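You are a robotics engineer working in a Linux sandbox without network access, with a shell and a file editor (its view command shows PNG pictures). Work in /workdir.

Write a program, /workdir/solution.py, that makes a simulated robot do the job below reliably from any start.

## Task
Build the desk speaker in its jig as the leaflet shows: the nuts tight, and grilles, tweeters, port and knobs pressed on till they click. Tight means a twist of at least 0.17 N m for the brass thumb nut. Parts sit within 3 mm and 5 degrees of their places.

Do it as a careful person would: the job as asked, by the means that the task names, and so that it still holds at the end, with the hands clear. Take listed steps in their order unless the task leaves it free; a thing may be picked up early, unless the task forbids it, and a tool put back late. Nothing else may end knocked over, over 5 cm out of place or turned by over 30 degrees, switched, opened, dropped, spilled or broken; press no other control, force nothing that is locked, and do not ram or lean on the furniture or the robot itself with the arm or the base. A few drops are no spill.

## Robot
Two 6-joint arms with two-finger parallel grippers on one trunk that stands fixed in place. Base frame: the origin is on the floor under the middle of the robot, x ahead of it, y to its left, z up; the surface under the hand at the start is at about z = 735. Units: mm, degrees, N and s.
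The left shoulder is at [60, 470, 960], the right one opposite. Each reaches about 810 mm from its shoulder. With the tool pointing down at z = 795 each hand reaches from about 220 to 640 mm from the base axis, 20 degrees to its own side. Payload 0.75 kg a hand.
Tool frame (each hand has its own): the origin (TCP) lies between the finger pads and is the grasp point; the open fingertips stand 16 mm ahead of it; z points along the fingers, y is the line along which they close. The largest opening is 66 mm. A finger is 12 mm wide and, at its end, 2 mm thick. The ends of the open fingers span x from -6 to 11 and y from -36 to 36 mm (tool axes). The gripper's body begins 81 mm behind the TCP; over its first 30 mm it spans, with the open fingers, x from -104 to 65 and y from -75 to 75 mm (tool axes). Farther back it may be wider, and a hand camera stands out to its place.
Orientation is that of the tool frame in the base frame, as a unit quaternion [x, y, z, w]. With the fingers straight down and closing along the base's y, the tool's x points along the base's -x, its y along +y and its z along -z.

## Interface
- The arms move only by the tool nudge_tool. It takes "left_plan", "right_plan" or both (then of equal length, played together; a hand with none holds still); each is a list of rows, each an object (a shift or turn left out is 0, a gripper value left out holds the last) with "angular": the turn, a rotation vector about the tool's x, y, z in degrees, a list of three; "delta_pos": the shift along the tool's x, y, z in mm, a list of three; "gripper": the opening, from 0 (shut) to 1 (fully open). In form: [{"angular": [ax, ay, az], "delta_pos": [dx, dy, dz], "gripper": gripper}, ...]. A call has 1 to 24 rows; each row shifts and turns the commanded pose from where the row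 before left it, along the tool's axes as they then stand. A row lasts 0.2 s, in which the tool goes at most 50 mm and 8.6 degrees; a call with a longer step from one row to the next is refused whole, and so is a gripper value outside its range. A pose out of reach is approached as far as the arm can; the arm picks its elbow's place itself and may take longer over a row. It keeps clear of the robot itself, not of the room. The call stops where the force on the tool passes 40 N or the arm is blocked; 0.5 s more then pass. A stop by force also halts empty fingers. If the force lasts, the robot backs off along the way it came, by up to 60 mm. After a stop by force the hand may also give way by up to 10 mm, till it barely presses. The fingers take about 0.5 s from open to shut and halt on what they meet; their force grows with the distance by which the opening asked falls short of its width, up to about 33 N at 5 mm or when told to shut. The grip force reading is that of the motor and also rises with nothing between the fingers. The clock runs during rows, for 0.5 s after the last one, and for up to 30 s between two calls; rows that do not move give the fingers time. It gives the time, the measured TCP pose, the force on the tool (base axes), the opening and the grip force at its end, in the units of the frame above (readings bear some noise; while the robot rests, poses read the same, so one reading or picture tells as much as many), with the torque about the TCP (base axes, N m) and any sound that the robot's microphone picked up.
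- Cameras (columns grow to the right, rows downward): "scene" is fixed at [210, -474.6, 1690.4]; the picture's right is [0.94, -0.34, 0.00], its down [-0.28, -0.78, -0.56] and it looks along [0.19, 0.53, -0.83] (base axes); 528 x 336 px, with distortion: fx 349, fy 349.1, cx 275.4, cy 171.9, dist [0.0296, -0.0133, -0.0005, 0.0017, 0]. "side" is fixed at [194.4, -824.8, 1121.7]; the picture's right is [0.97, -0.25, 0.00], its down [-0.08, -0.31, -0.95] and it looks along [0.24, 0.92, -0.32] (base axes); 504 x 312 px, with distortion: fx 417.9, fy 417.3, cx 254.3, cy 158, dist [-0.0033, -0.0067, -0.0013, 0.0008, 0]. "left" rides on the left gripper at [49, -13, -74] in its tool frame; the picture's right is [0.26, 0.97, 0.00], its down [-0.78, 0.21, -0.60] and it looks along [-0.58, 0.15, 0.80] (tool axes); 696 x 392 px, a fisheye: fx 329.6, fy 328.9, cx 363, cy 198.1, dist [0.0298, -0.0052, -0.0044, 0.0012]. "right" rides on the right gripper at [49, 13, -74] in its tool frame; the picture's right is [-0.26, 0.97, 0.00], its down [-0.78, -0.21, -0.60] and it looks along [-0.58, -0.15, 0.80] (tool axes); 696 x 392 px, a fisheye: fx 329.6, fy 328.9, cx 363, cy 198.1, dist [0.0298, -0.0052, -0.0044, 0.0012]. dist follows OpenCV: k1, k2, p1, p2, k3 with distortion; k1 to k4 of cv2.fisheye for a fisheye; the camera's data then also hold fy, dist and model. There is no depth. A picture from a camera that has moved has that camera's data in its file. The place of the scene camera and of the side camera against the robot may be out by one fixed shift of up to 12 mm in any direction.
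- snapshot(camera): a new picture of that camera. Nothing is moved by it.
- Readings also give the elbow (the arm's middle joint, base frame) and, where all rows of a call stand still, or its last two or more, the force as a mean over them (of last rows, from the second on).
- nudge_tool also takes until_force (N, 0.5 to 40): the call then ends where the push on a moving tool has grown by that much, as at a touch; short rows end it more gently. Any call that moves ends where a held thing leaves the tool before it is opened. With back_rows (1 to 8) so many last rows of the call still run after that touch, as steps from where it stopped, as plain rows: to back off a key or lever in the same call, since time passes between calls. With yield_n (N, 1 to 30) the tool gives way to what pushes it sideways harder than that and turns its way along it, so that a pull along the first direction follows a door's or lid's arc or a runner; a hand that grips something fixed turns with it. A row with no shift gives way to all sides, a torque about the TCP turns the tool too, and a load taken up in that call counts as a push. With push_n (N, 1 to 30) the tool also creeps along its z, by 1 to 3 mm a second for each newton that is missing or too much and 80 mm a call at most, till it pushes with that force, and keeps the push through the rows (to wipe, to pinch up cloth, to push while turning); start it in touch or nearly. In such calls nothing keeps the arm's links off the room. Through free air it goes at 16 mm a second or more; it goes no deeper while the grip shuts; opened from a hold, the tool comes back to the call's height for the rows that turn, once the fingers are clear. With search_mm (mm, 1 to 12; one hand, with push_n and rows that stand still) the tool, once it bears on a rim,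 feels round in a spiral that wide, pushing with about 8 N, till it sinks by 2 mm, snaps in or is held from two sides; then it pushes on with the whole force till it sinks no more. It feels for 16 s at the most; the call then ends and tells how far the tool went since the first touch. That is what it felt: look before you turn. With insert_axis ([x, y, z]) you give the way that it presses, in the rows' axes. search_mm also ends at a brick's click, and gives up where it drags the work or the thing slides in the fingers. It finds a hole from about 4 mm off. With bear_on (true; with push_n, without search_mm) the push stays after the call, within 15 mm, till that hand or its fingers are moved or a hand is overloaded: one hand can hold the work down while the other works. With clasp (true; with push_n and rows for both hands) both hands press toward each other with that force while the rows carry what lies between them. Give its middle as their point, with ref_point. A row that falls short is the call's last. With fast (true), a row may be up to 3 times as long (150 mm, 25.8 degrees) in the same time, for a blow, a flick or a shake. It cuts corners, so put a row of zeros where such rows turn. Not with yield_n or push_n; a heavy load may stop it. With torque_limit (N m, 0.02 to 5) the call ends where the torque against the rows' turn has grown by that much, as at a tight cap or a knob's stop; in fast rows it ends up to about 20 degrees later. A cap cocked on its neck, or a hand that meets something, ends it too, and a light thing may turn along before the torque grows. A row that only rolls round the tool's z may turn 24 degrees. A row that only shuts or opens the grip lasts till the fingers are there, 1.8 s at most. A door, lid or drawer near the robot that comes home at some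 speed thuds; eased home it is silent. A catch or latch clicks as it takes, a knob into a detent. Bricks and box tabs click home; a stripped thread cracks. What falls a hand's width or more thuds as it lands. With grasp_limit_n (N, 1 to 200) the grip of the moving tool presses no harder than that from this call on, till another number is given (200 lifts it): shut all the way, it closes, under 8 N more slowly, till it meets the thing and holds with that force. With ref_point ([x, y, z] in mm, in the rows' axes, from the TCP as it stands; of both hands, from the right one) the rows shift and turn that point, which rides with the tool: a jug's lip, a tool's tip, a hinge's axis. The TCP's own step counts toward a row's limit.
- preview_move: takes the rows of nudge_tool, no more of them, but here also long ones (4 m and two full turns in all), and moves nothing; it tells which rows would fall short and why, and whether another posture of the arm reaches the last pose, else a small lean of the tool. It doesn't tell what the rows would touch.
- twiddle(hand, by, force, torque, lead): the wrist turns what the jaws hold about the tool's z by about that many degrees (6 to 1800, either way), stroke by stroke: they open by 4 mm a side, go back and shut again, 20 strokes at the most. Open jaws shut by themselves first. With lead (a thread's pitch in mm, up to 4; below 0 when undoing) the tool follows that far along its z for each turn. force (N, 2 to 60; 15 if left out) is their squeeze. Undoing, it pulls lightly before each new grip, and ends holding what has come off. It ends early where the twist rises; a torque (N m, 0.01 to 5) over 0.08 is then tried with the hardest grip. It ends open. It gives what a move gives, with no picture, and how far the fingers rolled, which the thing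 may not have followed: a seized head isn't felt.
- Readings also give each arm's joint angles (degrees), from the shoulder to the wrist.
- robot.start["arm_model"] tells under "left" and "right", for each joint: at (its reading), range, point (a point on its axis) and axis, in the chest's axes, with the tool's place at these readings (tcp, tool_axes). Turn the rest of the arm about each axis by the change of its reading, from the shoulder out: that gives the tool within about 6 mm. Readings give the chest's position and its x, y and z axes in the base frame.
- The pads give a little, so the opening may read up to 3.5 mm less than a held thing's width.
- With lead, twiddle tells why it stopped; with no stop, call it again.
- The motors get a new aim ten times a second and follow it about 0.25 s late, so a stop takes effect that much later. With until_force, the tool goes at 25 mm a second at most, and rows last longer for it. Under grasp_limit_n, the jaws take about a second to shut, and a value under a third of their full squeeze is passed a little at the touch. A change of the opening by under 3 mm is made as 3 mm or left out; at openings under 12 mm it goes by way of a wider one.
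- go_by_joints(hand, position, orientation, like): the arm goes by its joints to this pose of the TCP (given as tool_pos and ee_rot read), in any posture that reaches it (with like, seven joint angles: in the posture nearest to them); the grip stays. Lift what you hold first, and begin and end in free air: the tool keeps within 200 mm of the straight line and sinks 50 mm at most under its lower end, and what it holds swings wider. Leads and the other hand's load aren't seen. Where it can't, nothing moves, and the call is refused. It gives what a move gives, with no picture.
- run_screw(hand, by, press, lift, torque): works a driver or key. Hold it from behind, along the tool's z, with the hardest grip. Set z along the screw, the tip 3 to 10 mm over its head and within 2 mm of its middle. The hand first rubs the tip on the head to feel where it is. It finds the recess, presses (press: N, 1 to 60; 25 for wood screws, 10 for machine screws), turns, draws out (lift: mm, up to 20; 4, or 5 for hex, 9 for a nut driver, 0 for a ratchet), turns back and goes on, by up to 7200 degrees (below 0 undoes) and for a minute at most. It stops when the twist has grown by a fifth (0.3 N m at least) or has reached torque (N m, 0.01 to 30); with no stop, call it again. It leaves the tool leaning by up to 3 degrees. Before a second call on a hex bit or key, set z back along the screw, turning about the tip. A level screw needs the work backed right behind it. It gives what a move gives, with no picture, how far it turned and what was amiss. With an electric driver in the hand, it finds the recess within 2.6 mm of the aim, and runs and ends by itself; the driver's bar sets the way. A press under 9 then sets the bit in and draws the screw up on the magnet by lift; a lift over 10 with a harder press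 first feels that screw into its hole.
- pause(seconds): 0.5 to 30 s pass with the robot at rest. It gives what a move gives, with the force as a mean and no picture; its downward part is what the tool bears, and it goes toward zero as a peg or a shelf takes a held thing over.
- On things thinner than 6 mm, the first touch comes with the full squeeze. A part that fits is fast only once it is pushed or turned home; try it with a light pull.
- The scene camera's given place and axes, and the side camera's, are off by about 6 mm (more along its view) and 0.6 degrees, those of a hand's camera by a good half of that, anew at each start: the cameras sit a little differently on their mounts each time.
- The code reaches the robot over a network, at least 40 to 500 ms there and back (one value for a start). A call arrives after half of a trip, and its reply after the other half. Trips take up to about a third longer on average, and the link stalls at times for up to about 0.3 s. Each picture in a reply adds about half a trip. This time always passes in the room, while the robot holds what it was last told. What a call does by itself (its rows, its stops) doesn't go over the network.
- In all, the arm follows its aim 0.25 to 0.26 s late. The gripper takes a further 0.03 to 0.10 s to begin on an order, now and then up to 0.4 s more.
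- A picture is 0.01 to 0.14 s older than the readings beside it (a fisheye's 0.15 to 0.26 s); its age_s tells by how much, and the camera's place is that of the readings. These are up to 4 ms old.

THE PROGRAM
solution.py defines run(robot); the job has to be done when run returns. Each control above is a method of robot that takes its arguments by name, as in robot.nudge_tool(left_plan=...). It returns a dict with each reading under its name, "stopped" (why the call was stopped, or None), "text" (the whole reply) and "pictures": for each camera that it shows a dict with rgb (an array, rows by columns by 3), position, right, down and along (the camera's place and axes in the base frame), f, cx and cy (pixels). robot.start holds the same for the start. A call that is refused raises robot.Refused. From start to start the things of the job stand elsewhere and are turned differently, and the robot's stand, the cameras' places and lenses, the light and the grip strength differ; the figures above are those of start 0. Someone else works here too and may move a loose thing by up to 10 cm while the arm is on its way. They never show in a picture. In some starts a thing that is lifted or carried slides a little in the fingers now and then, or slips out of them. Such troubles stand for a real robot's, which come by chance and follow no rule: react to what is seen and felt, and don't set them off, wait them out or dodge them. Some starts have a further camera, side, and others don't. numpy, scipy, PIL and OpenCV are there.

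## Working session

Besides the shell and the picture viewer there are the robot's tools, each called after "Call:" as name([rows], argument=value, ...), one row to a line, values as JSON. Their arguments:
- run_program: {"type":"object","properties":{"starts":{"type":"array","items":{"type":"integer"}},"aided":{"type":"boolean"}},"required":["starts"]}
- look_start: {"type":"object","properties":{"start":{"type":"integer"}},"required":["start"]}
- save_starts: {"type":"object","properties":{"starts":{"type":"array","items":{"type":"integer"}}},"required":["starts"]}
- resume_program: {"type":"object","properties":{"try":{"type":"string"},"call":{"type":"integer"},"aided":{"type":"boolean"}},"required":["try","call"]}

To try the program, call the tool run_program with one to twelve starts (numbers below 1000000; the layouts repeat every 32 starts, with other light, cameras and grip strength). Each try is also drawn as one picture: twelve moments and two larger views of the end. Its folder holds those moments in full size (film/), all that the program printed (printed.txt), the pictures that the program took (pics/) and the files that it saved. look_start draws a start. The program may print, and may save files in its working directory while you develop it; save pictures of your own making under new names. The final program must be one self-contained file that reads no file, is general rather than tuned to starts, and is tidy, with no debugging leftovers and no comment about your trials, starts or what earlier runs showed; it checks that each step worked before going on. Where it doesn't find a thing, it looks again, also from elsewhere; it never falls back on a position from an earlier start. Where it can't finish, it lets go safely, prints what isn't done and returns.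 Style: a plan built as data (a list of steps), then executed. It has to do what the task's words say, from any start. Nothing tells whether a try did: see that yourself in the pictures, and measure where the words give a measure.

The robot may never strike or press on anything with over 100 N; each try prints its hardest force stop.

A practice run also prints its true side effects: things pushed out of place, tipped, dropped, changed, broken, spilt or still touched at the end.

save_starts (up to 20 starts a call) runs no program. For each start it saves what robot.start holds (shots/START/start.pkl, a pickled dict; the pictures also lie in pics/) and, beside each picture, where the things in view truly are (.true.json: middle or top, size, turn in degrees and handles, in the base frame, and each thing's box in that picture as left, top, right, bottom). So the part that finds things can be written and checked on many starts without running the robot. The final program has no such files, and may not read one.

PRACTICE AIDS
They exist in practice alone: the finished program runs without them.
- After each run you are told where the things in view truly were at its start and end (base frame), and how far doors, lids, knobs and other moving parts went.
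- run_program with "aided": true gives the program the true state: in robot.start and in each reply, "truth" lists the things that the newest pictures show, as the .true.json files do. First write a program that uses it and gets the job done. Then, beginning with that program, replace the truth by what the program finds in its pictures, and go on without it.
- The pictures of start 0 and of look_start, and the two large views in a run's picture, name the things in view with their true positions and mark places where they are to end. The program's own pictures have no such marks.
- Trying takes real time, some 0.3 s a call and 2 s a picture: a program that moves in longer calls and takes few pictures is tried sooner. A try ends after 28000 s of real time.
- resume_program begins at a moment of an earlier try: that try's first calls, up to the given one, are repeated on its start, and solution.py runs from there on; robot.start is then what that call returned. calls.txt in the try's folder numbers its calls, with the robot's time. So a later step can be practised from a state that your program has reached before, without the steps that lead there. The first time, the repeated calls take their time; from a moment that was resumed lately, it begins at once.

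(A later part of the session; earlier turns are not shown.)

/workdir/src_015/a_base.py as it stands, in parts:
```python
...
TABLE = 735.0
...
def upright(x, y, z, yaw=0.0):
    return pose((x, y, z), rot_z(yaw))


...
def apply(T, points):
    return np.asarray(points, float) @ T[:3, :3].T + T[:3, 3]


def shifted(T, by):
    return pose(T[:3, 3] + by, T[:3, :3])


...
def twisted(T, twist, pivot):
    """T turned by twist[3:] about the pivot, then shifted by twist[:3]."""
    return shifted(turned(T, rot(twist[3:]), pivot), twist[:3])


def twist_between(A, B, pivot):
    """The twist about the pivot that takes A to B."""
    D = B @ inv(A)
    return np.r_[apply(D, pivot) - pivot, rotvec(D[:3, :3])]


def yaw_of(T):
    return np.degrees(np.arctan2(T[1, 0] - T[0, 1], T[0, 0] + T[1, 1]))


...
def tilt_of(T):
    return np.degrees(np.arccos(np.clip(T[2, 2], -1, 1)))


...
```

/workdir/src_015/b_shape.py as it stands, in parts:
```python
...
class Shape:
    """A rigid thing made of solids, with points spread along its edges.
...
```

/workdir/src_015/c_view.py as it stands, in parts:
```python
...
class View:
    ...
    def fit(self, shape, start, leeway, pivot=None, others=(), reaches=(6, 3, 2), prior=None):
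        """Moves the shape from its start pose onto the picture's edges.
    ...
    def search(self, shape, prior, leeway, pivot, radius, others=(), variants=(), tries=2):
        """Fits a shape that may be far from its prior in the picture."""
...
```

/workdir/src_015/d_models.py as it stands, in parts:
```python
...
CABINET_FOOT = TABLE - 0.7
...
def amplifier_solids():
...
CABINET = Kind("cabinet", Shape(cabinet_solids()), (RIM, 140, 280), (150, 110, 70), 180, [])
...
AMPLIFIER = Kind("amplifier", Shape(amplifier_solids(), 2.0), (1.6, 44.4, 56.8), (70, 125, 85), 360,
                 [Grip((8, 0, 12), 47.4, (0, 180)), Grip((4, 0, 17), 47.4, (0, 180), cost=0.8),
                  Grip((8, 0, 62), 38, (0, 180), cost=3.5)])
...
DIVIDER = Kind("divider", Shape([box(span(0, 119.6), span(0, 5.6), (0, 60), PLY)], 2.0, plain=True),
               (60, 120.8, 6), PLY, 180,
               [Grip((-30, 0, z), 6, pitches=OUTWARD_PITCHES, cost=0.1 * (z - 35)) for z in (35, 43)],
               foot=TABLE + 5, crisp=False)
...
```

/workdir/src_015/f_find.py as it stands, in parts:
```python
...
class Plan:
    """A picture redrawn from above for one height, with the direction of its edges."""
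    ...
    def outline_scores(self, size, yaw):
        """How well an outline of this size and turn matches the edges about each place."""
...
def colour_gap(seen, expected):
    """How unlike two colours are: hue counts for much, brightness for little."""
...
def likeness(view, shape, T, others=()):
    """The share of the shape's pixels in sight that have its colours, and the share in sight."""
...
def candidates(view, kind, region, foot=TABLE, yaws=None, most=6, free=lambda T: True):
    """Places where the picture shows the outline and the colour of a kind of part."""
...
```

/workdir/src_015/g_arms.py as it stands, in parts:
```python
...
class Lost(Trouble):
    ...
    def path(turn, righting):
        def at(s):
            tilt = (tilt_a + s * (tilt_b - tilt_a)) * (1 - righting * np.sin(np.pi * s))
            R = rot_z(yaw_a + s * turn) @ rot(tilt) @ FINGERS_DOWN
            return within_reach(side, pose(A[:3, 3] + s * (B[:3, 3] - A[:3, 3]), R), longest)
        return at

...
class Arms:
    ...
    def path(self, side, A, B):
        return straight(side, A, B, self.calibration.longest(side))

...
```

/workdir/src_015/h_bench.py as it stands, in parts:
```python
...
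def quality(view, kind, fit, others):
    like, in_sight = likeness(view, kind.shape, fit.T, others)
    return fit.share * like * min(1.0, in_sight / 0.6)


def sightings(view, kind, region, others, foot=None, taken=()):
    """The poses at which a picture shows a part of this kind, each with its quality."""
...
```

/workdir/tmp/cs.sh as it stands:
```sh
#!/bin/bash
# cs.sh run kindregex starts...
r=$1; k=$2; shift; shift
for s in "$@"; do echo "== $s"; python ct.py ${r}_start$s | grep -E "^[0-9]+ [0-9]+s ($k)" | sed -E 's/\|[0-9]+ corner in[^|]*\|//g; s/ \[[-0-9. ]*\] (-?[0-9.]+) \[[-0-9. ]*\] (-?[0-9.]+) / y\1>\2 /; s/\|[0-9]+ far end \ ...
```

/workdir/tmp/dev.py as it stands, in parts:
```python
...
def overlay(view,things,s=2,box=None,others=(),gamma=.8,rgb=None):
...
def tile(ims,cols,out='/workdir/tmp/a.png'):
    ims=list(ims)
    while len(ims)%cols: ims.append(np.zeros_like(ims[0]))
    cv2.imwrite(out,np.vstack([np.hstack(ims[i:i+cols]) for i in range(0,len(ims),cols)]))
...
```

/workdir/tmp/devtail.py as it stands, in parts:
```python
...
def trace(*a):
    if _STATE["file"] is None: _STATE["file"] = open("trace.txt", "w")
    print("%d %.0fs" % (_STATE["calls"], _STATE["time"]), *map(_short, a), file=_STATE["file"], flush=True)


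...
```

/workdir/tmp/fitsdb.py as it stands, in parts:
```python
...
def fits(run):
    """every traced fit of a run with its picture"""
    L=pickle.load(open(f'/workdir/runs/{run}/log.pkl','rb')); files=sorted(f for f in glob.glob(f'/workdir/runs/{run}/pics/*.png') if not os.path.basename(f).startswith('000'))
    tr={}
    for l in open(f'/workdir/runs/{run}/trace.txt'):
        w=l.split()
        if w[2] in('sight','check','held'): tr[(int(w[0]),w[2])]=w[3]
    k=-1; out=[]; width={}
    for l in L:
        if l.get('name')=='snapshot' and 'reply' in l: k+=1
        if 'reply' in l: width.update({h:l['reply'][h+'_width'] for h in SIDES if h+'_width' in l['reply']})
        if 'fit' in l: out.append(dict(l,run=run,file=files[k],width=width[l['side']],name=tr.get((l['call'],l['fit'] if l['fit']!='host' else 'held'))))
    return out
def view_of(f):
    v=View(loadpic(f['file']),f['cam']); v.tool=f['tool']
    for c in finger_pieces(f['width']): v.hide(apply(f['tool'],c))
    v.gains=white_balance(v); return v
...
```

```bash
cd /workdir/tmp; cat > t16.py <<'E'
from fitsdb import *
F=[f for f in fits('015_start18') if f['fit']=='stray'][:3]
for f in F:
    v=view_of(f); print(f['call'],v.gains,v.eye)
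    region=np.array([360.7,-73.1])[:,None]+(-150,150)
    c=candidates(v,AMPLIFIER,region)
    print([(round(s,2),T[:2,3].round(),round(yaw_of(T))) for s,T in c])
    print([(round(s,2),T[:2,3].round(),round(yaw_of(T))) for s,T in sightings(v,AMPLIFIER,region,[])])
    plan=Plan(v,TABLE+1.6,region,1.5); inner=17
    g=colour_gap(cv2.blur(plan.image,(inner,inner))*v.gains,AMPLIFIER.colour); print('gap',g[95:106:2,95:106:2].round(1)[2], (cv2.blur(plan.image,(inner,inner))*v.gains)[100,100])
    print(max(plan.outline_scores(AMPLIFIER.size,y)[92:108,92:108].max() for y in range(0,180,8)))
E
python t16.py
```

```text
64 [1.03 0.99 0.98] [ 285.43 -152.15  986.09]
[(np.float32(0.55), array([368., -81.]), 92), (np.float32(0.46), array([467.,  -7.]), 0), (np.float32(0.39), array([ 391., -163.]), 0), (np.float32(0.39), array([365., -36.]), 100), (np.float32(0.38), array([220., -82.]), 0), (np.float32(0.38), array([ 419., -154.]), 8)]
[(np.float64(0.21), array([369., -81.]), -85), (np.float64(0.04), array([465.,  -6.]), -3), (np.float64(0.04), array([ 389., -162.]), -176), (np.float64(0.07), array([365., -39.]), -78), (np.float64(0.14), array([220., -82.]), -180), (np.float64(0.05), array([ 417., -157.]), 1)]
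gap [0.5 0.6 0.6 0.7 0.7 0.7] [ 94.71 109.54  99.53]
0.5188347
67 [0.98 0.94 0.94] [253.85 -95.35 983.89]
[(np.float32(0.53), array([ 500., -166.]), 83), (np.float32(0.49), array([382., -66.]), 92), (np.float32(0.49), array([355., -73.]), 8), (np.float32(0.42), array([266., -49.]), 0), (np.float32(0.39), array([ 508., -117.]), 0), (np.float32(0.38), array([ 368., -132.]), 0)]
[(np.float64(0.05), array([ 499., -168.]), -96), (np.float64(0.06), array([381., -67.]), 93), (np.float64(0.24), array([356., -74.]), -176), (np.float64(0.04), array([268., -47.]), 2), (np.float64(0.02), array([ 513., -117.]), -178), (np.float64(0.02), array([ 368., -128.]), -3)]
gap [0.5 0.6 0.6 0.6 0.7 0.7] [81.02 93.86 84.3 ]
0.49122024
70 [1.11 1.06 1.05] [ 264.01 -110.54  983.56]
[(np.float32(0.49), array([ 491., -154.]), 0), (np.float32(0.49), array([266., -52.]), 0), (np.float32(0.48), array([ 422., -157.]), 0), (np.float32(0.47), array([365., -85.]), 100), (np.float32(0.43), array([382., -64.]), 92), (np.float32(0.41), array([ 367., -132.]), 0)]
[(np.float64(0.03), array([ 490., -155.]), 178), (np.float64(0.04), array([265., -54.]), 3), (np.float64(0.04), array([ 421., -155.]), 176), (np.float64(0.14), array([367., -85.]), -81), (np.float64(0.08), array([382., -64.]), 101), (np.float64(0.03), array([ 366., -132.]), -2)]
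gap [0.5 0.6 0.6 0.7 0.7 0.7] [ 95.71 107.12  98.26]
0.5262083
```

```bash
cd /workdir/tmp; cat > t17.py <<'E'
from fitsdb import *
F=fits('015_start18'); f=[f for f in F if f['call']==60][0]; v=view_of(f); T=f['poses'][0]
cab=upright(482,-23.4,CABINET_FOOT,0); others=[(CABINET.shape,cab)]
ims=[overlay(v,[(AMPLIFIER.shape,T)],7,(300,30,420,175),others)]
best=[]
for dx,dy,dz,yaw in product((-4,0,4),(-4,0,4),(-6,0,6),(-5,0,5)):
    U=twisted(T,np.array([dx,dy,dz,0,0,yaw]),T[:3,3])
    ft=v.fit(AMPLIFIER.shape,U,[6,6,6,1.5,1.5,6],apply(T,AMPLIFIER.middle),others,(5,3,2)); best.append((ft.share,ft))
best.sort(key=lambda p:-p[0])
for s,ft in best[:5]: print(s,twist_between(T,ft.T,T[:3,3]),quality(v,AMPLIFIER,ft,others))
ims.append(overlay(v,[(AMPLIFIER.shape,best[0][1].T)],7,(300,30,420,175),others)); tile(ims,2)
E
python t17.py
```

```text
0.4391891891891892 [-0.94  0.01 -0.4   0.09  1.4  -0.09] 0.3569136451436301
0.43389830508474575 [-0.9   0.01 -0.34  0.07  1.41 -0.04] 0.3524709414790071
0.43050847457627117 [-0.8   0.02 -0.21  0.11  1.43 -0.08] 0.34973629969372005
0.4271186440677966 [-0.91  0.01 -0.37  0.07  1.38 -0.01] 0.34695670503726533
0.4271186440677966 [-0.68 -0.   -0.09  0.07  1.41  0.04] 0.34669877211902245
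```

View /workdir/tmp/a.png

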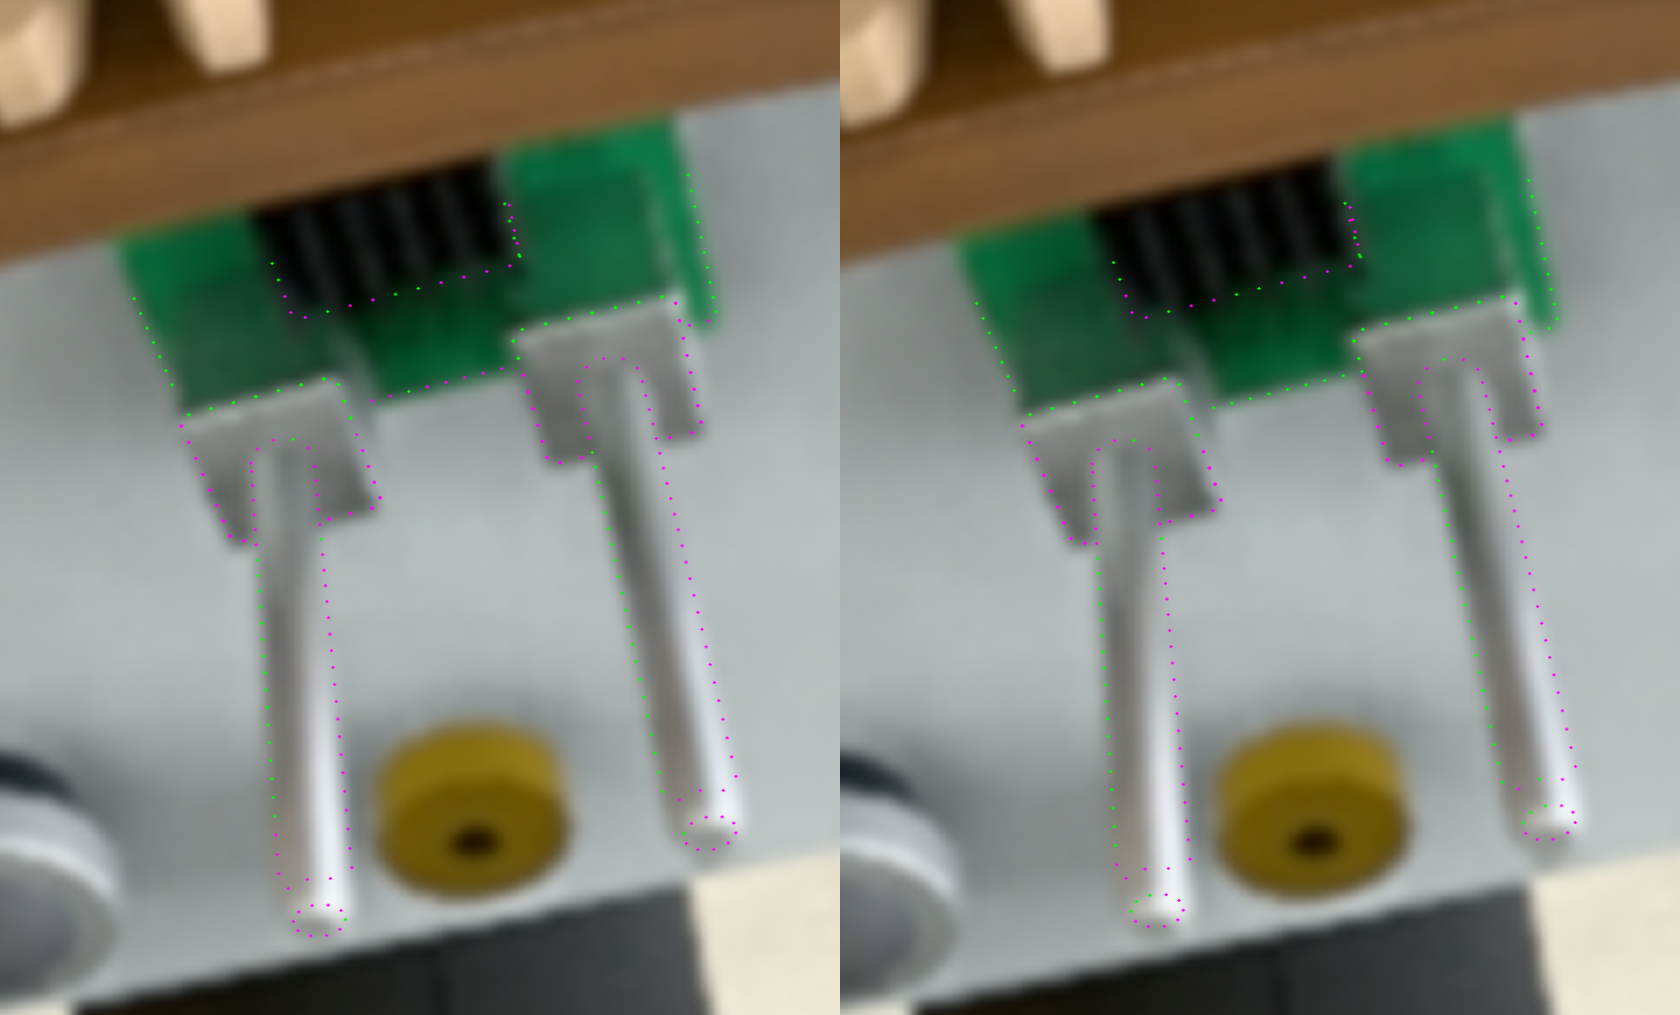

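```bash
cd /workdir/tmp; cat > t18.py <<'E'
from fitsdb import *
A=Shape(amplifier_solids(),2.0); B=Shape(amplifier_solids(),2.0,plain=True)
def Q(v,sh,ft): 
    like,ins=likeness(v,sh,ft.T,[]); return ft.share,like
for d in sorted(glob.glob('/workdir/runs/01[345]*')):
    for f in fits(os.path.basename(d)):
        if f['name']=='amplifier' and f['fit']=='sight':
            v=view_of(f); T=f['poses'][0]; out=[]
            for sh in (A,B):
                ft=v.search(sh,shifted(T,np.array([2,-3,0.])),[6,6,2.5,.5,.5,6],apply(T,AMPLIFIER.middle),30,[])
                out+=['%.2f %.2f'%Q(v,sh,ft),twist_between(T,ft.T,T[:3,3])[[0,1,2,5]].round(1)]
            print(d[14:],f['call'],*out)
E
python t18.py
```

```text
013_start0 42 0.64 0.78 [ 0.2  0.1 -0.2 -0. ] 0.74 0.78 [ 0.3  0.  -0.1  0.1]
013_start16 43 0.17 0.30 [-11.1  -1.6   0.5  -7.6] 0.19 0.27 [-15.6  -2.8   0.3  -3.5]
013_start16 48 0.79 0.83 [ 0.   0.  -0.1  0. ] 0.78 0.83 [ 0.   0.  -0.1 -0. ]
013_start17 294 0.66 0.82 [ 0.1 -0.1 -0.1 -0.1] 0.77 0.81 [-0.1  0.1  0.2 -0.1]
013_start18 20 0.28 0.57 [-0.1  0.1 -0.1  0. ] 0.55 0.58 [-0.4  0.1  0.1 -0.4]
013_start2 21 0.93 0.86 [-0. -0.  0.  0.] 0.92 0.86 [-0.  -0.  -0.1  0. ]
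013_start23 21 0.78 0.81 [ 0.1  0.1 -0.2  0. ] 0.79 0.81 [0.1 0.1 0.  0. ]
013_start3 45 0.88 0.85 [0.  0.  0.  0.1] 0.87 0.85 [-0.   0.   0.1  0.1]
013_start3 59 0.57 0.83 [ 0.6  0.1 -0.6  0.1] 0.74 0.83 [-0.4 -0.1  0.5  0. ]
013_start7 42 0.90 0.83 [-0.  0. -0. -0.] 0.88 0.83 [-0.   0.  -0.1  0. ]
014_start12 59 0.71 0.77 [-0.  0. -0.  0.] 0.73 0.77 [-0.  -0.  -0.1  0.1]
014_start16 40 0.73 0.82 [ 0.   0.  -0.2  0.1] 0.73 0.82 [ 0.   0.  -0.2 -0. ]
014_start19 46 0.17 0.35 [ 16.5 -16.8   0.2   2.3] 0.25 0.35 [ 16.8 -16.9  -0.2   1.9]
014_start19 51 0.77 0.83 [-0.1 -0.6 -0.4 -0. ] 0.80 0.83 [-0.2 -0.9 -0.5  0.1]
014_start19 60 0.77 0.84 [ 0.  -0.1 -0.  -0. ] 0.82 0.84 [-0.1 -0.2 -0.1  0.2]
014_start19 69 0.79 0.83 [-0.  -0.1 -0.   0.1] 0.83 0.83 [-0.1 -0.3 -0.2  0.3]
014_start19 78 0.78 0.83 [ 0.  -0.1 -0.   0. ] 0.81 0.83 [-0.  -0.1 -0.1  0.1]
014_start24 46 0.88 0.86 [ 0. -0.  0.  0.] 0.88 0.86 [0.  0.  0.1 0. ]
014_start26 68 0.60 0.90 [ 0.4 -0.1 -0.4  0. ] 0.76 0.90 [ 0.2 -0.1 -0.1  0.3]
014_start27 66 0.81 0.75 [ 0.  0.  0. -0.] 0.88 0.75 [ 0. -0.  0. -0.]
014_start27 80 0.60 0.88 [-0.   0.1 -0.1 -0. ] 0.71 0.88 [ 0.3 -0.7  0.6  0.1]
014_start5 56 0.82 0.72 [ 0.  -0.  -0.1 -0. ] 0.87 0.72 [-0.  -0.   0.  -0.1]
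014_start5 67 0.87 0.83 [-0.  0. -0.  0.] 0.88 0.83 [-0.  0.  0. -0.]
014_start7 42 0.84 0.82 [-0.  0. -0.  0.] 0.86 0.82 [-0.1  0.1  0.3  0. ]
014_start7 55 0.78 0.80 [0.  0.  0.  0.1] 0.82 0.80 [0.  0.  0.1 0.1]
015_start10 41 0.58 0.81 [-0.  0. -0.  0.] 0.78 0.81 [-0.  -0.   0.2 -0. ]
015_start12 59 0.75 0.78 [-0.   0.  -0.1  0. ] 0.78 0.78 [-0.   0.  -0.3  0. ]
015_start16 40 0.73 0.82 [ 0.   0.  -0.2  0. ] 0.73 0.82 [ 0.   0.  -0.3 -0. ]
015_start18 60 0.32 0.58 [-0.2  0.1 -0.2  0.1] 0.56 0.59 [0.3 0.2 1.  0.1]
015_start19 46 0.84 0.85 [ 0.2 -0.1 -0.5 -0. ] 0.87 0.85 [-0.   0.  -0.   0.1]
015_start19 62 0.81 0.83 [ 0.  -0.3 -0.2 -0. ] 0.85 0.84 [ 0.  -0.4 -0.3 -0. ]
015_start21 44 0.55 0.82 [ 0.2 -0.1 -0.  -0.1] 0.76 0.83 [ 0.2 -0.1 -0.1 -0.1]
015_start24 46 0.89 0.87 [ 0. -0. -0.  0.] 0.88 0.87 [ 0. -0.  0.  0.]
015_start25 44 0.51 0.79 [ 0.7  0.2 -0.3  0. ] 0.64 0.79 [-0.9 -0.1  0.4  0.5]
015_start26 59 0.62 0.90 [ 0.3 -0.1 -0.3  0.1] 0.74 0.90 [ 0.1 -0.  -0.   0.4]
015_start27 62 0.82 0.75 [ 0.  0. -0. -0.] 0.88 0.75 [ 0.  -0.   0.  -0.1]
015_start27 81 0.61 0.89 [-0.1  0.2 -0.2 -0. ] 0.72 0.88 [ 0.3 -0.7  0.7  0.2]
015_start4 69 0.59 0.85 [-0.1  0.   0.2 -0. ] 0.73 0.85 [ 0.6  0.  -0.3  1.1]
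015_start7 42 0.82 0.81 [-0.   0.1  0.1  0. ] 0.84 0.81 [-0.   0.   0.2  0. ]
015_start7 59 0.78 0.80 [ 0.  -0.   0.   0.1] 0.81 0.80 [ 0.  -0.   0.   0.1]
```

```bash
cd /workdir/tmp; W=3000 ./cs.sh 015 "divider" 25 7 | sed -E 's/ f-?[0-9]+\/-?[0-9]+( f-?[0-9]+\/-?[0-9]+)* p9\/[-0-9.]+ SQ/ SQ/g'
```

```text
== 25
62 137s divider 5.7 slide_in left 28 0 y-90.2>-0.1 sight(q0.64 0.4 -0.7 -1.4 -0.1) shut4.9 held(0.79 0.1 0.5 3.6 0.5 7.1 -0.3) L L SQ-2.1 L f63/60 f56/53 f50/48  dip(-3.3 -1.4 49.1) f45/47 |96 catches [0, 1]| SQ-2.1 held(0.86 0.2 -0.3 -4.2 0.3 3.8 -0.4) L L SQ0.7 L f64/65 f61/59 f54/50 f50/50  dip(-2.8 -3.4 54.5) f50/54 |133 catches [0, 2]| SQ-0.8 L L SQ1.1 held(0.78 -4.8 0.9 3.9 0.8 1.3 -0.3) L held(0.86 -1.0 0.4 1.8 0.2 2.2 -0.4) L L SQ-4.3 held(0.80 1.9 -0.1 2.4 0.9 3.0 -0.5) L L L SQ-4.7 held(0.68 2.7 -0.6 0.1 0.9 0.7 -0.3) L f64/62 f58/58 f53/53 f50/50  dip(-0.5 -1.1 51.9) f47/52 |204 catches [0, 3]| SQ-3.2 held(0.70 2.4 -0.3 -0.3 0.7 0 -0.2) L f64/63 f59/59 f54/52 f50/50  dip(-2.3 -1.1 50.1) f46/48 |225 catches [0, 4]| SQ-3.0 f21/19 f14/14 f10/9 f5/4 f-0/-1 f-4/-0 |250 TROUBLE divider it does not go in|
250 453s divider 9.7 slide_in left 28 0 y-90.4>-0.1 sight(q0.68 1.4 -0.2 -1.3 -0.2) shut4.9 L f65/61 f56/62 f50/52  dip(-3.6 -3.5 52.8) f48/52 |268 catches [0, 1]| SQ2.5 held(0.77 -3.5 0.4 -1.3 0.4 -0.8 -0.4) L L f63/63 f59/58 f54/56 f51/49 f50/49  dip(-1.9 -2.2 52.3) f48/47 f44/42 sw(0.7 61 -7.6) far55.2 |292 catches [0, 2]| SQ4.3 held(0.83 -5.2 0.8 1.3 0.9 -10.3 0.2) L L SQ-2.4 held(0.71 0.6 -0.1 -0.7 0.8 -2.1 -1.1) L L L L SQ-4.1 held(0.83 0.3 -0.3 1.0 1.1 -8.4 0.1) L L SQ-3.4 L f65/66 f61/60 f55/55 f50/50 f50/50  dip(-2.2 0 48.7) f44/46 f44/41 sw(0.7 72 -2.8) far45.8 f38/45 |369 slide from 43.7| seat(q0.43 0.1 0 0.5 0.2 0.3 -0.1)
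372 650s divider 5.9 slide_in left 24 0 y-90.2>-0.1 sight(q0.89 -0.3 0.4 1.1 0.1) shut4.9 held(0.85 0 1.0 7.4 1.0 2.5 -0.3) L L SQ-6.9 held(0.90 2.1 0.2 6.3 1.1 3.0 -0.1) L L SQ-8.5 held(0.84 3.7 -0.8 1.2 0.8 0.9 0.2) L f61/60 f55/54 f50/50  dip(0.4 1.8 51.1) f47/47 f44/47 |423 catches [0, 1]| SQ-4.8 held(0.78 -0.2 0.6 6.4 1.0 1.6 0.6) L L SQ-7.5 held(0.93 3.7 0 5.4 1.1 3.3 -0.4) L L SQ-9.2 held(0.81 2.9 -0.8 2.5 0.8 0.2 0.7) L f60/60 f56/56 f51/51 f50/50  dip(1.0 1.2 50.4) f46/48 f44/45 sw(0.7 64 -0.4) far45.8 f41/42 f37/37 f23/23 f9/10 f6/8 |486 slide from 7.5| seat(q0.53 0.1 0 0 0.2 0 0.1)
== 7
79 190s divider 0.7 slide_in left 0 0 y-90.1>-0.0 sight(q0.86 -0.5 -0.2 1.7 0) shut4.9 held(0.94 1.4 1.0 5.5 0.8 5.1 0.6) L L SQ-5.3 L L f63/63 f58/59 f54/59 f50/52  dip(-1.3 -2.2 53.8) f49/54 |116 catches [0, 1]| SQ-4.9 L L f62/64 |136 catches [1, 1]| SQ-3.6 L f62/65 |154 catches [2, 1]| SQ-3.7 L f63/65 f61/60 f55/54 f50/48  dip(-0.5 -0.1 50.0) f45/49 |175 catches [2, 2]| SQ-2.4 L L f63/63 f59/57 f53/51 f50/51  dip(-0.4 0.3 50.8) f46/47 f44/46 sw(0.9 97 -3.4) far51.4 f43/45 f41/42 f37/40 |203 slide from 38.6| seat(q0.92 -0.1 -0.2 0.1 0.2 -0.6 0)
206 432s divider 0.6 slide_in left 0 0 y-90.1>-0.0 sight(q0.84 -0.1 0.1 1.3 0) shut4.9 held(0.96 1.0 0.8 4.6 0.9 5.2 0.5) L L SQ-4.9 L f63/62 f58/57 f52/52 f50/48  dip(-0.5 0.1 50.0) f46/45 f44/44 sw(0.9 91 -0.0) far44.1 f39/40 f36/36 f22/23 f9/9 f5/5 f1/0 f-2/-1 |247 slide from -1.1| seat(q0.88 -0.6 -0.1 0.6 0.4 -0.3 -0.1)
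```

```bash
cd /workdir/tmp; cat > t19.py <<'E'
from fitsdb import *
for s in (16,21,18,27,12,4,7,10,26,25,19,24):
    run=f'015_start{s}'; L=pickle.load(open(f'/workdir/runs/{run}/log.pkl','rb')); n=0; last=None
    tr={}
    for l in open(f'/workdir/runs/{run}/trace.txt'):
        w=l.split()
        if w[2]=='held' and w[3]=='divider': tr[int(w[0])]=l.strip()
        if w[2]=='shut': tr[int(w[0])]='SHUT'
        if w[2]=='squared': tr[int(w[0])]='SQ'
    print('==',s); new=''
    for e in L:
        if 'name' in e:
            n+=1
            if 'reply' in e and e['reply'].get('truth'): last=e['reply']['truth']
            if tr.get(n) in('SHUT','SQ'): new=tr[n]
        elif e.get('fit')=='held' and e['call'] in tr and new:
            T=e['poses'][0]; mid=apply(T,DIVIDER.middle)
            ds=[t for t in last if 'divider' in t['name']]
            if s==16 and e['call']<90: print(ds[0])
            t=min(ds,key=lambda t:np.linalg.norm(np.array(t.get('middle',t.get('top')))-mid))
            print(new,e['call'],'truth-est',(np.array(t['middle'])-mid).round(1),t['size'],'tilt est %.1f'%tilt_of(T),re.sub(r'(\d\.\d)\d',r'\1',tr[e['call']].split('divider')[1])); new=''
E
python t19.py | cut -c1-260
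```

```text
== 16
{'name': 'ply divider', 'centre': [479.0, -29.0, 851.0], 'size': [121.0, 6.0, 60.0], 'yaw': 0.0, 'tilt': 8, 'foot_top_z': [813.0, 890.0]}Traceback (most recent call last):
  File "/workdir/tmp/t19.py", line 20, in <module>
    t=min(ds,key=lambda t:np.linalg.norm(np.array(t.get('middle',t.get('top')))-mid))
  File "/workdir/tmp/t19.py", line 20, in <lambda>
    t=min(ds,key=lambda t:np.linalg.norm(np.array(t.get('middle',t.get('top')))-mid))
                                         ~~~~~~~~~~~~~~~~~~~~~~~~~~~~~~~~~~~~~~^~~~
TypeError: unsupported operand type(s) for -: 'NoneType' and 'float'
```

```bash
cd /workdir/tmp; sed -i "s/t.get('middle',t.get('top'))/t['centre']/; s/t\['middle'\]/t['centre']/; s/t\['size'\],'tilt est %.1f'%tilt_of(T)/'tilt',t.get('tilt',0),t.get('foot_top_z'),'est %.1f'%tilt_of(T)/; /if s==16/d" t19.py; python t19.py | cut -c1-260 | sed 's/-0\.0/0/g; s/0\.0/0/g'
```

```text
== 16
SHUT 73 truth-est [-1.6  1.9  8. ] tilt 8 [813.0, 890] est 5.4  0.8 71 [0.4 0.2 2.3 0.3 0.1 0.5] 0.9 [0.1 1.0 7.8 0.7 2.7 0.1]
SQ 90 truth-est [-0.4  2.4  6.2] tilt 8 [814.0, 891.0] est 7.3  0.8 80 [2.2 -0.4 2.1 0.6 0.7 0] 0.9 [2.0 -0.1 3.8 0.8 1.7 -0.1]
SHUT 119 truth-est [0.8 2.1 0.6] tilt 9 [813.0, 891.0] est 8.5  0.8 85 [-0.4 -0.1 0.5 -0.1 -0.3 0.1] 0.8 [-0.4 -0.2 1.0 -0.1 -0.1 0.2]
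SHUT 149 truth-est [-1.   2.3  7.4] tilt 6 [812.0, 884.0] est 3.1  0.6 52 [0.3 0 0.4 0.4 1.2 0.2] 0.9 [0.1 1.0 7.9 0.7 5.0 0]
SQ 165 truth-est [-1.   2.3  9.5] tilt 4 [816.0, 885.0] est 1.4  0.8 70 [2.9 -0.8 0.7 0.4 2.4 0.4] 0.9 [2.3 0 5.0 0.9 7.0 -0.3]
SQ 181 truth-est [-0.4  2.6  6.3] tilt 9 [813.0, 892.0] est 7.8  0.9 83 [2.6 -0.6 2.2 0.7 0.5 0.2] 0.9 [2.5 -0.1 4.9 0.9 2.0 -0.2]
SQ 201 truth-est [-0.7  2.4  5.6] tilt 9 [815.0, 892.0] est 7.3  0.9 79 [0.6 0 2.4 0.6 0.8 0.4] 0.9 [0.5 0.4 5.6 0.9 2.6 0]
SQ 217 truth-est [-0.6  2.2  5.2] tilt 9 [815.0, 893.0] est 7.8  0.9 82 [2.1 -0.2 2.1 0.6 0.4 0.2] 0.9 [1.9 0.3 5.2 0.9 1.9 -0.1]
SQ 236 truth-est [0.1 2.4 5.5] tilt 9 [818.0, 895.0] est 7.8  0.9 83 [-0.1 -0.1 2.4 0.6 0.3 0.3] 0.9 [-0.5 0.4 5.7 0.9 2.0 0]
SQ 255 truth-est [-0.1  2.2  5.4] tilt 9 [815.0, 893.0] est 7.4  0.9 87 [2.0 -0.3 1.9 0.6 0.6 0.1] 0.9 [1.7 0.1 4.8 0.8 2.0 -0.1]
SQ 276 truth-est [-0.5  2.6  4.6] tilt 9 [816.0, 894.0] est 7.9  0.9 85 [0.8 0 2.1 0.6 0.3 0.1] 0.9 [0.5 0.4 5.2 0.9 1.7 -0.1]
SQ 297 truth-est [-0.5  2.7  4.6] tilt 9 [814.0, 892.0] est 7.9  0.9 87 [0.6 0 2.1 0.5 0 0.3] 0.9 [0.3 0.3 5.0 0.8 1.2 0.1]
== 21
SHUT 76 truth-est [-0.7  2.   1.5] tilt 8 [812.0, 888.0] est 7.8  0.8 92 [0.1 0.2 1.7 0.5 0.1 0.3] 0.9 [-0.5 0.6 4.7 0.6 1.2 0.4]
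SHUT 105 truth-est [0.1 3.8 0.4] tilt 9 [813.0, 891.0] est 8.2  0.8 109 [0 -0.2 -0.1 -0.3 0 0.2] 0.7 [0.2 -0.3 1.0 -0.5 -2.6 0]
SHUT 136 truth-est [-0.9  3.   2. ] tilt 8 [812.0, 889.0] est 8.6  0.8 85 [-0.6 0.2 2.0 0.5 -0.4 0.5] 0.8 [-1.4 0.6 5.0 0.6 0.8 0.5]
== 18
SHUT 112 truth-est [-1.8  2.8  3.9] tilt 8 [814.0, 889.0] est 7.7  0.9 90 [1.4 0.4 1.6 0.7 0.2 0.4] 0.9 [0.3 1.1 6.5 1.0 1.4 0.6]
SHUT 140 truth-est [-1.4  1.2  0.5] tilt 9 [814.0, 892.0] est 7.5  0.8 72 [-2.4 -0.1 0.2 -0.6 0.6 -0.2] 0.9 [0.7 0.8 -6.9 0 -1.0 -0.1]
SHUT 173 truth-est [-0.9  2.6  2.8] tilt 8 [813.0, 889.0] est 7.7  0.8 81 [1.4 0.3 1.4 0.4 0.2 0.3] 0.9 [0.1 1.2 7.5 0.7 1.5 0.5]
== 27
SHUT 113 truth-est [ 3.1 -3.3 -0.9] tilt 7 [811.0, 886.0] est 8.0  0.8 75 [0.2 0 0.3 0 0 0.1] 0.8 [0.2 0 0.3 0 -0.2 0.1]
SQ 133 truth-est [ 3.7 -3.7  0.7] tilt 9 [815.0, 894.0] est 9.4  0.8 75 [0.3 0.1 -1.0 0.3 -1.3 0] 0.9 [0.5 0.1 -1.2 0.4 -2.3 0]
SHUT 159 truth-est [ 2.  -3.6  2.1] tilt 8 [812.0, 889.0] est 8.2  0.8 97 [0.6 0.2 1.4 0.1 -0.1 0.5] 0.8 [0.3 0.6 3.6 0.3 0 0.6]
== 12
SHUT 91 truth-est [-4.1  5.5  2.6] tilt 7 [815.0, 890] est 7.3  0.9 90 [1.1 0.4 0.2 0.4 0.5 0.3] 0.8 [0.9 0.5 0.9 0.4 0.8 0.2]
SHUT 119 truth-est [-5.1  4.4  3.2] tilt 8 [815.0, 891.0] est 7.3  0.8 90 [0.5 0.4 0.6 0.4 0.8 0.3] 0.8 [0.3 0.6 1.7 0.5 1.1 0.4]
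== 4
SHUT 100 truth-est [ 4.  -0.4  6.1] tilt 8 [812.0, 889.0] est 6.5  0.6 64 [2.7 0.3 0.7 0.4 -0.1 0] 0.9 [2.0 1.1 6.1 0.8 1.5 0.1]
SQ 117 truth-est [ 4.5 -0.9  5.7] tilt 8 [816.0, 892.0] est 6.9  0.9 94 [1.3 -0.4 1.6 0.7 1.1 0.2] 0.9 [1.0 0 4.2 1.0 2.4 0]
SQ 137 truth-est [ 4.8 -0.7  4.7] tilt 8 [814.0, 891.0] est 7.6  0.9 95 [0.6 0 1.8 0.8 0.6 0.2] 0.9 [0.3 0.4 4.2 1.1 1.6 0]
SHUT 163 truth-est [ 5.3 -1.4  6.3] tilt 4 [815.0, 882.0] est 2.3  0.4 42 [0.6 0.1 -0.2 0.5 -1.5 0.3] 0.9 [0.5 1.1 6.7 0.9 5.8 0.3]
SQ 178 truth-est [ 4.6 -1.2  5.9] tilt 8 [816.0, 893.0] est 7.7  0.9 100 [1.1 -0.4 2.2 1.0 0.5 0.4] 0.9 [0.9 -0.1 3.9 1.2 0.7 0.3]
SQ 196 truth-est [ 5.1 -1.5  5.2] tilt 8 [815.0, 891.0] est 7.0  0.9 101 [0.3 -0.4 2.2 0.9 1.0 0.3] 0.9 [0 -0.1 3.8 1.1 1.2 0.2]
SQ 217 truth-est [ 5.  -1.1  5.2] tilt 8 [816.0, 892.0] est 7.0  0.9 99 [0 -0.1 1.9 0.8 1.0 0.3] 0.9 [-0.2 0.2 3.7 1.0 1.2 0.2]
== 7
SHUT 90 truth-est [-8.7  0.5  7. ] tilt 4 [817.0, 886.0] est 3.1  0.5 51 [1.9 0.2 0.1 0.5 2.3 0.3] 0.9 [1.3 1.0 5.4 0.8 5.1 0.6]
SQ 107 truth-est [-8.3  0.8  5.9] tilt 8 [818.0, 894.0] est 7.2  0.9 104 [0.9 -0.3 1.8 0.8 0.9 0.5] 0.9 [0.7 0 3.4 1.0 1.2 0.4]
SQ 132 truth-est [-7.8  1.4  5.1] tilt 8 [815.0, 890] est 6.8  0.9 98 [0.4 -0.2 1.0 0.7 1.1 0.3] 0.9 [0.2 0 2.6 0.9 1.4 0.2]
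SQ 152 truth-est [-8.4  0.9  5.4] tilt 8 [817.0, 893.0] est 7.2  0.9 99 [0.2 -0.1 1.4 0.7 0.8 0.4] 0.9 [-0.1 0.1 3.2 0.9 1.1 0.4]
SQ 169 truth-est [-7.9  1.4  5.2] tilt 8 [817.0, 893.0] est 7.4  0.9 102 [0 0 1.6 0.7 0.7 0.4] 0.9 [-0.2 0.2 3.5 0.9 0.9 0.3]
SQ 189 truth-est [-7.2  1.3  5. ] tilt 8 [818.0, 895.0] est 7.8  0.9 102 [-1.0 0 1.5 0.7 0.5 0.4] 0.9 [-1.4 0.2 3.4 0.9 0.7 0.4]
SHUT 217 truth-est [-8.2  1.4  5.6] tilt 4 [817.0, 885.0] est 3.2  0.7 77 [1.6 0.3 1.2 0.4 4.0 0.5] 0.9 [1.0 0.8 4.6 0.8 5.2 0.4]
SQ 232 truth-est [-8.   1.4  4.1] tilt 8 [816.0, 893.0] est 7.7  0.9 104 [0.9 -0.2 1.6 0.8 0.3 0.5] 1.0 [0.7 0 2.8 1.0 0.5 0.4]
== 10
SHUT 72 truth-est [-1.1  1.5  7.1] tilt 9 [814.0, 891.0] est 7.7  0.7 76 [1.4 0.1 0.7 0.6 -0.2 0.6] 0.9 [0.3 1.1 7.4 1.0 0.5 0.8]
SQ 89 truth-est [0.6 1.3 5.1] tilt 8 [816.0, 892.0] est 7.3  0.8 90 [0.6 -0.5 1.7 0.8 0.9 0.4] 0.9 [0 0 5.0 1.1 1.4 0.4]
SHUT 117 truth-est [-0.4  2.   5.6] tilt 9 [812.0, 889.0] est 7.1  0.6 64 [1.1 0.1 1.7 0.6 0.4 0.2] 0.9 [0.2 0.9 6.2 1.1 1.0 0.2]
SQ 134 truth-est [0.1 2.5 4.6] tilt 8 [815.0, 892.0] est 6.6  0.9 96 [0.5 -0.4 1.5 0.8 1.6 0.1] 0.9 [0 0 3.6 1.1 2.1 0]
== 26
SHUT 89 truth-est [ 1.2  0.1 -0.2] tilt 8 [815.0, 890] est 7.8  0.8 95 [1.7 0 -1.5 0.1 0.2 0] 0.8 [1.9 -0.1 -2.1 0.1 0.3 0]
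SHUT 118 truth-est [ 0.9 -0.2 -0.6] tilt 8 [813.0, 889.0] est 8.6  0.8 106 [1.2 0 -0.7 0.2 -0.4 0] 0.9 [1.2 0 -1.4 0.1 -0.7 0.1]
== 25
SHUT 74 truth-est [-0.4  1.9  4.5] tilt 4 [813.0, 880] est 1.1  0.5 60 [-0.1 -0.1 -0.1 0.5 1.1 0.2] 0.7 [0 0.4 3.6 0.4 7.0 -0.3]
SQ 91 truth-est [-0.7  1.4  4.7] tilt 8 [815.0, 892.0] est 7.4  0.7 75 [0.4 -0.1 0 0.4 0.6 0] 0.8 [-0.5 0 -0.6 0.5 5.3 -0.5]
SQ 111 truth-est [2.8 1.9 2.9] tilt 9 [817.0, 894.0] est 4.2  0.7 76 [0.3 0 -0.9 0.4 0.9 -0.1] 0.8 [0.1 -0.3 -4.2 0.3 3.8 -0.3]
SQ 127 truth-est [1.6 1.8 2.8] tilt 8 [815.0, 892.0] est 7.1  0.7 78 [-0.8 0 -0.9 0.3 0.7 -0.1] 0.8 [-1.7 0 -2.4 0.4 2.7 -0.3]
SQ 147 truth-est [1.2 2.7 0.9] tilt 5 [817.0, 888.0] est 6.3  0.7 79 [-0.4 0 -1.5 0.3 1.7 0] 0.8 [0 -0.3 -4.3 0 4.8 -0.1]
SQ 162 truth-est [-3.5  1.2  5.7] tilt 9 [816.0, 894.0] est 6.7  0.6 64 [-3.6 0.4 0 0.6 -0.6 -0.1] 0.7 [-4.7 0.9 3.8 0.8 1.3 -0.2]
SQ 180 truth-est [-5.8  1.1  8.2] tilt 8 [814.0, 891.0] est 5.1  0.6 74 [2.7 -0.5 0 0.7 0.7 -0.2] 0.8 [1.9 -0.1 2.4 0.8 3.0 -0.4]
SQ 198 truth-est [-5.   1.7  4.9] tilt 9 [815.0, 893.0] est 7.6  0.6 75 [2.6 -0.5 0.1 0.9 0.6 -0.2] 0.7 [2.3 -0.3 2.2 0.9 2.0 -0.4]
SQ 219 truth-est [-2.5  1.7  4.6] tilt 8 [815.0, 892.0] est 8.1  0.7 75 [2.4 -0.2 -0.3 0.6 0 -0.2] 0.7 [3.1 -0.4 -2.2 0.4 3.2 -0.4]
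SQ 243 truth-est [-5.7 -2.1  0.9] tilt 1 [765.0, 827.0] est 0.8  0.8 88 [-1.3 -0.5 -1.8 0.1 0.5 -0.4] 0.8 [-1.3 -0.8 -4.5 0 -0.1 -0.2]
SHUT 262 truth-est [2.3 2.2 1.1] tilt 8 [813.0, 889.0] est 7.0  0.7 78 [1.4 -0.1 -1.0 0.2 0.9 -0.1] 0.8 [1.5 -0.1 -2.0 0.1 2.0 -0.2]
SQ 281 truth-est [0.4 1.6 4.2] tilt 12 [817.0, 901.0] est 8.9  0.7 79 [-3.4 0.4 -1.2 0.3 -0.7 -0.4] 0.7 [-3.6 0.2 -3.1 0.3 -0.9 -0.2]
SQ 305 truth-est [-7.6  2.1  6.2] tilt 20 [816.0, 914.0] est 18.4  0.6 71 [-3.2 0.5 -0.9 0.5 -1.6 -0.9] 0.8 [-5.1 0.8 1.2 0.9 -10.3 0.2]
SQ 321 truth-est [-5.   1.4 12. ] tilt 19 [817.0, 914.0] est 10.2  0.7 80 [0.6 -0.1 -0.7 0.8 -2.0 -1.0] 0.7 [1.0 -0.2 -1.5 0.8 -5.2 -0.6]
SQ 342 truth-est [-8.9  1.4  7.6] tilt 19 [818.0, 914.0] est 16.6  0.6 74 [1.1 -0.5 -0.5 0.7 -0.6 -0.9] 0.8 [0.2 -0.2 1.0 1.1 -8.4 0.1]
SQ 358 truth-est [-6.   1.  11.2] tilt 15 [817.0, 907.0] est 8.9  0.7 87 [1.1 -0.2 0.1 0.9 -0.7 -0.7] 0.8 [0.8 -0.1 0.6 1.0 -4.1 -0.2]
SHUT 383 truth-est [-6.3  1.8  7.5] tilt 8 [814.0, 890] est 5.7  0.6 65 [0.9 0.1 1.1 0.5 -0.9 0] 0.8 [0 0.9 7.4 0.9 2.5 -0.2]
SQ 400 truth-est [-8.6  1.7 11.1] tilt 9 [814.0, 892.0] est 5.3  0.7 77 [2.0 -0.4 2.2 0.7 0 0.7] 0.9 [2.1 0.1 6.3 1.0 3.0 -0.1]
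SQ 417 truth-est [-6.5  2.   6.4] tilt 8 [815.0, 892.0] est 7.2  0.8 87 [3.6 -0.8 1.2 0.7 0.9 0.1] 0.9 [3.5 -0.2 5.3 1.0 3.6 -0.4]
SQ 438 truth-est [-8.9  1.3  9.6] tilt 9 [814.0, 892.0] est 6.5  0.6 66 [1.0 -0.1 1.9 0.7 -0.6 0.5] 0.7 [-0.2 0.5 6.3 1.0 1.6 0.6]
SQ 455 truth-est [-8.1  0.9 11.3] tilt 9 [815.0, 893.0] est 5.0  0.6 68 [4.7 -0.6 0.9 0.8 0.2 -0.1] 0.9 [3.7 0 5.4 1.1 3.3 -0.3]
SQ 472 truth-est [-8.   2.5  6.5] tilt 9 [814.0, 892.0] est 7.9  0.8 83 [2.8 -0.7 2.4 0.7 0.1 0.6] 0.8 [3.3 -0.2 5.6 1.0 2.8 -0.3]
== 19
SHUT 92 truth-est [-0.4  1.1  4.7] tilt 8 [814.0, 891.0] est 7.8  0.9 93 [0.1 0.4 2.1 0.8 0.4 0.4] 0.9 [-0.2 0.8 4.3 1.0 1.1 0.3]
== 24
SHUT 76 truth-est [-1.   4.2  7.1] tilt 8 [812.0, 889.0] est 7.0  0.8 85 [-0.1 0.2 1.8 0.3 -0.1 0.5] 0.9 [-1.3 0.9 7.0 0.6 0.8 0.5]
SQ 95 truth-est [0.  4.8 3.9] tilt 8 [811.0, 886.0] est 6.8  0.8 93 [1.2 -0.5 1.6 0.5 0.8 0.4] 0.9 [0.4 0 5.0 0.8 1.7 0.3]
SQ 112 truth-est [-0.3  4.3  4.4] tilt 8 [814.0, 890] est 7.3  0.9 100 [0.3 -0.1 2.1 0.6 0.5 0.5] 0.9 [-0.3 0.3 5.2 0.8 1.0 0.5]
SHUT 136 truth-est [-1.4  4.7  6.5] tilt 8 [812.0, 888.0] est 7.0  0.8 85 [0 0.1 2.1 0.2 0.4 0.3] 0.9 [-0.9 0.7 6.5 0.5 0.9 0.7]
SQ 152 truth-est [-1.   4.3  5.3] tilt 7 [816.0, 891.0] est 6.8  0.9 95 [0.6 -0.1 1.3 0.6 1.1 0.3] 0.9 [0.2 0.1 3.3 0.8 1.8 0.2]
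```

```bash
cd /workdir/tmp; for s in 16 4 7 10 24 27; do echo -n "$s: "; W=9000 ./cs.sh 015 divider $s | grep -oE "f-16/-?[0-9]+ p9/[-0-9.]+ SQ[-0-9.]+|f-[0-9]+/-?[0-9]+ p9/[-0-9.]+ SQ[-0-9.]+" | tr '\n' ';'; echo; done; grep -E "^(7[3-9]|8[0-9]|90) " ../runs/015_start16/trace.txt | grep -v host | cut -c1-170
```

```text
16: f-11/-7 p9/0.1 SQ-6.9;f-7/-3 p9/-2.9 SQ-6.3;f-6/-3 p9/-4.2 SQ-7.6;f-8/-4 p9/-0.1 SQ-4.8;f-9/-5 p9/-0.1 SQ-5.9;f-5/-2 p9/-0.2 SQ-2.5;f-10/-5 p9/-0.4 SQ-6.4;f-6/-3 p9/-0.6 SQ-4.3;f-8/-3 p9/-0.0 SQ-4.1;
4: f-10/-5 p9/-0.2 SQ-5.5;f-6/-4 p9/-0.3 SQ-4.0;f-4/-1 p9/-5.2 SQ-6.2;f-9/-6 p9/-0.2 SQ-6.0;f-9/-4 p9/-0.1 SQ-4.2;
7: f-7/-5 p9/-0.8 SQ-5.3;f-7/-5 p9/0.1 SQ-4.9;f-7/-4 p9/0.1 SQ-3.6;f-7/-4 p9/0.0 SQ-3.7;f-3/-1 p9/-1.6 SQ-2.4;f-2/1 p9/-5.5 SQ-4.9;
10: f-10/-7 p9/-0.3 SQ-6.8;f-10/-5 p9/0.0 SQ-5.3;
24: f-12/-7 p9/-0.1 SQ-7.5;f-10/-5 p9/-0.2 SQ-5.0;f-10/-5 p9/-0.1 SQ-5.4;
27: f-3/0 p9/-0.5 SQ-0.9;
73 175s held divider 0.82 71 [0.44 0.28 2.39 0.37 0.18 0.56] 0.94 [0.19 1.02 7.83 0.74 2.70 0.17]
73 175s line up [-2.91 0.06 5.89 0.55 -2.62 0.48]
75 177s held divider 0.92 79 [0.20 0.17 0.82 0.13 -0.23 -0.33] 0.94 [0.20 0.25 1.39 0.15 -0.13 -0.34]
75 177s line up [-0.41 2.56 -0.81 0.46 0.33 -0.11]
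79 186s feed 6.00 [-0.69 -0.48 6.21 -0.01 0.18 -0.19]
80 187s feed 1.71 [-0.72 -0.66 1.83 0.00 0.18 -0.31]
81 189s feed -2.67 [-0.67 -0.62 -3.33 0.12 0.28 -0.31]
82 191s feed -7.83 [0.49 -1.76 -6.76 -0.13 0.02 -0.28]
83 192s feed -11.26 [1.13 -2.59 -6.68 -0.18 -0.25 -0.52]
84 194s press 9 [-0.01 0.62 0.06 -0.50 0.62 0.37] [2.0, 1.1, 16.3]
85 196s squared [0.65 -2.63 -6.91 -0.65 0.23 -0.29]
90 202s held divider 0.89 80 [2.20 -0.45 2.17 0.66 0.73 0.07] 0.92 [2.08 -0.14 3.84 0.85 1.76 -0.18]
90 202s line up [0.57 1.87 2.47 0.55 -0.77 0.14]
```

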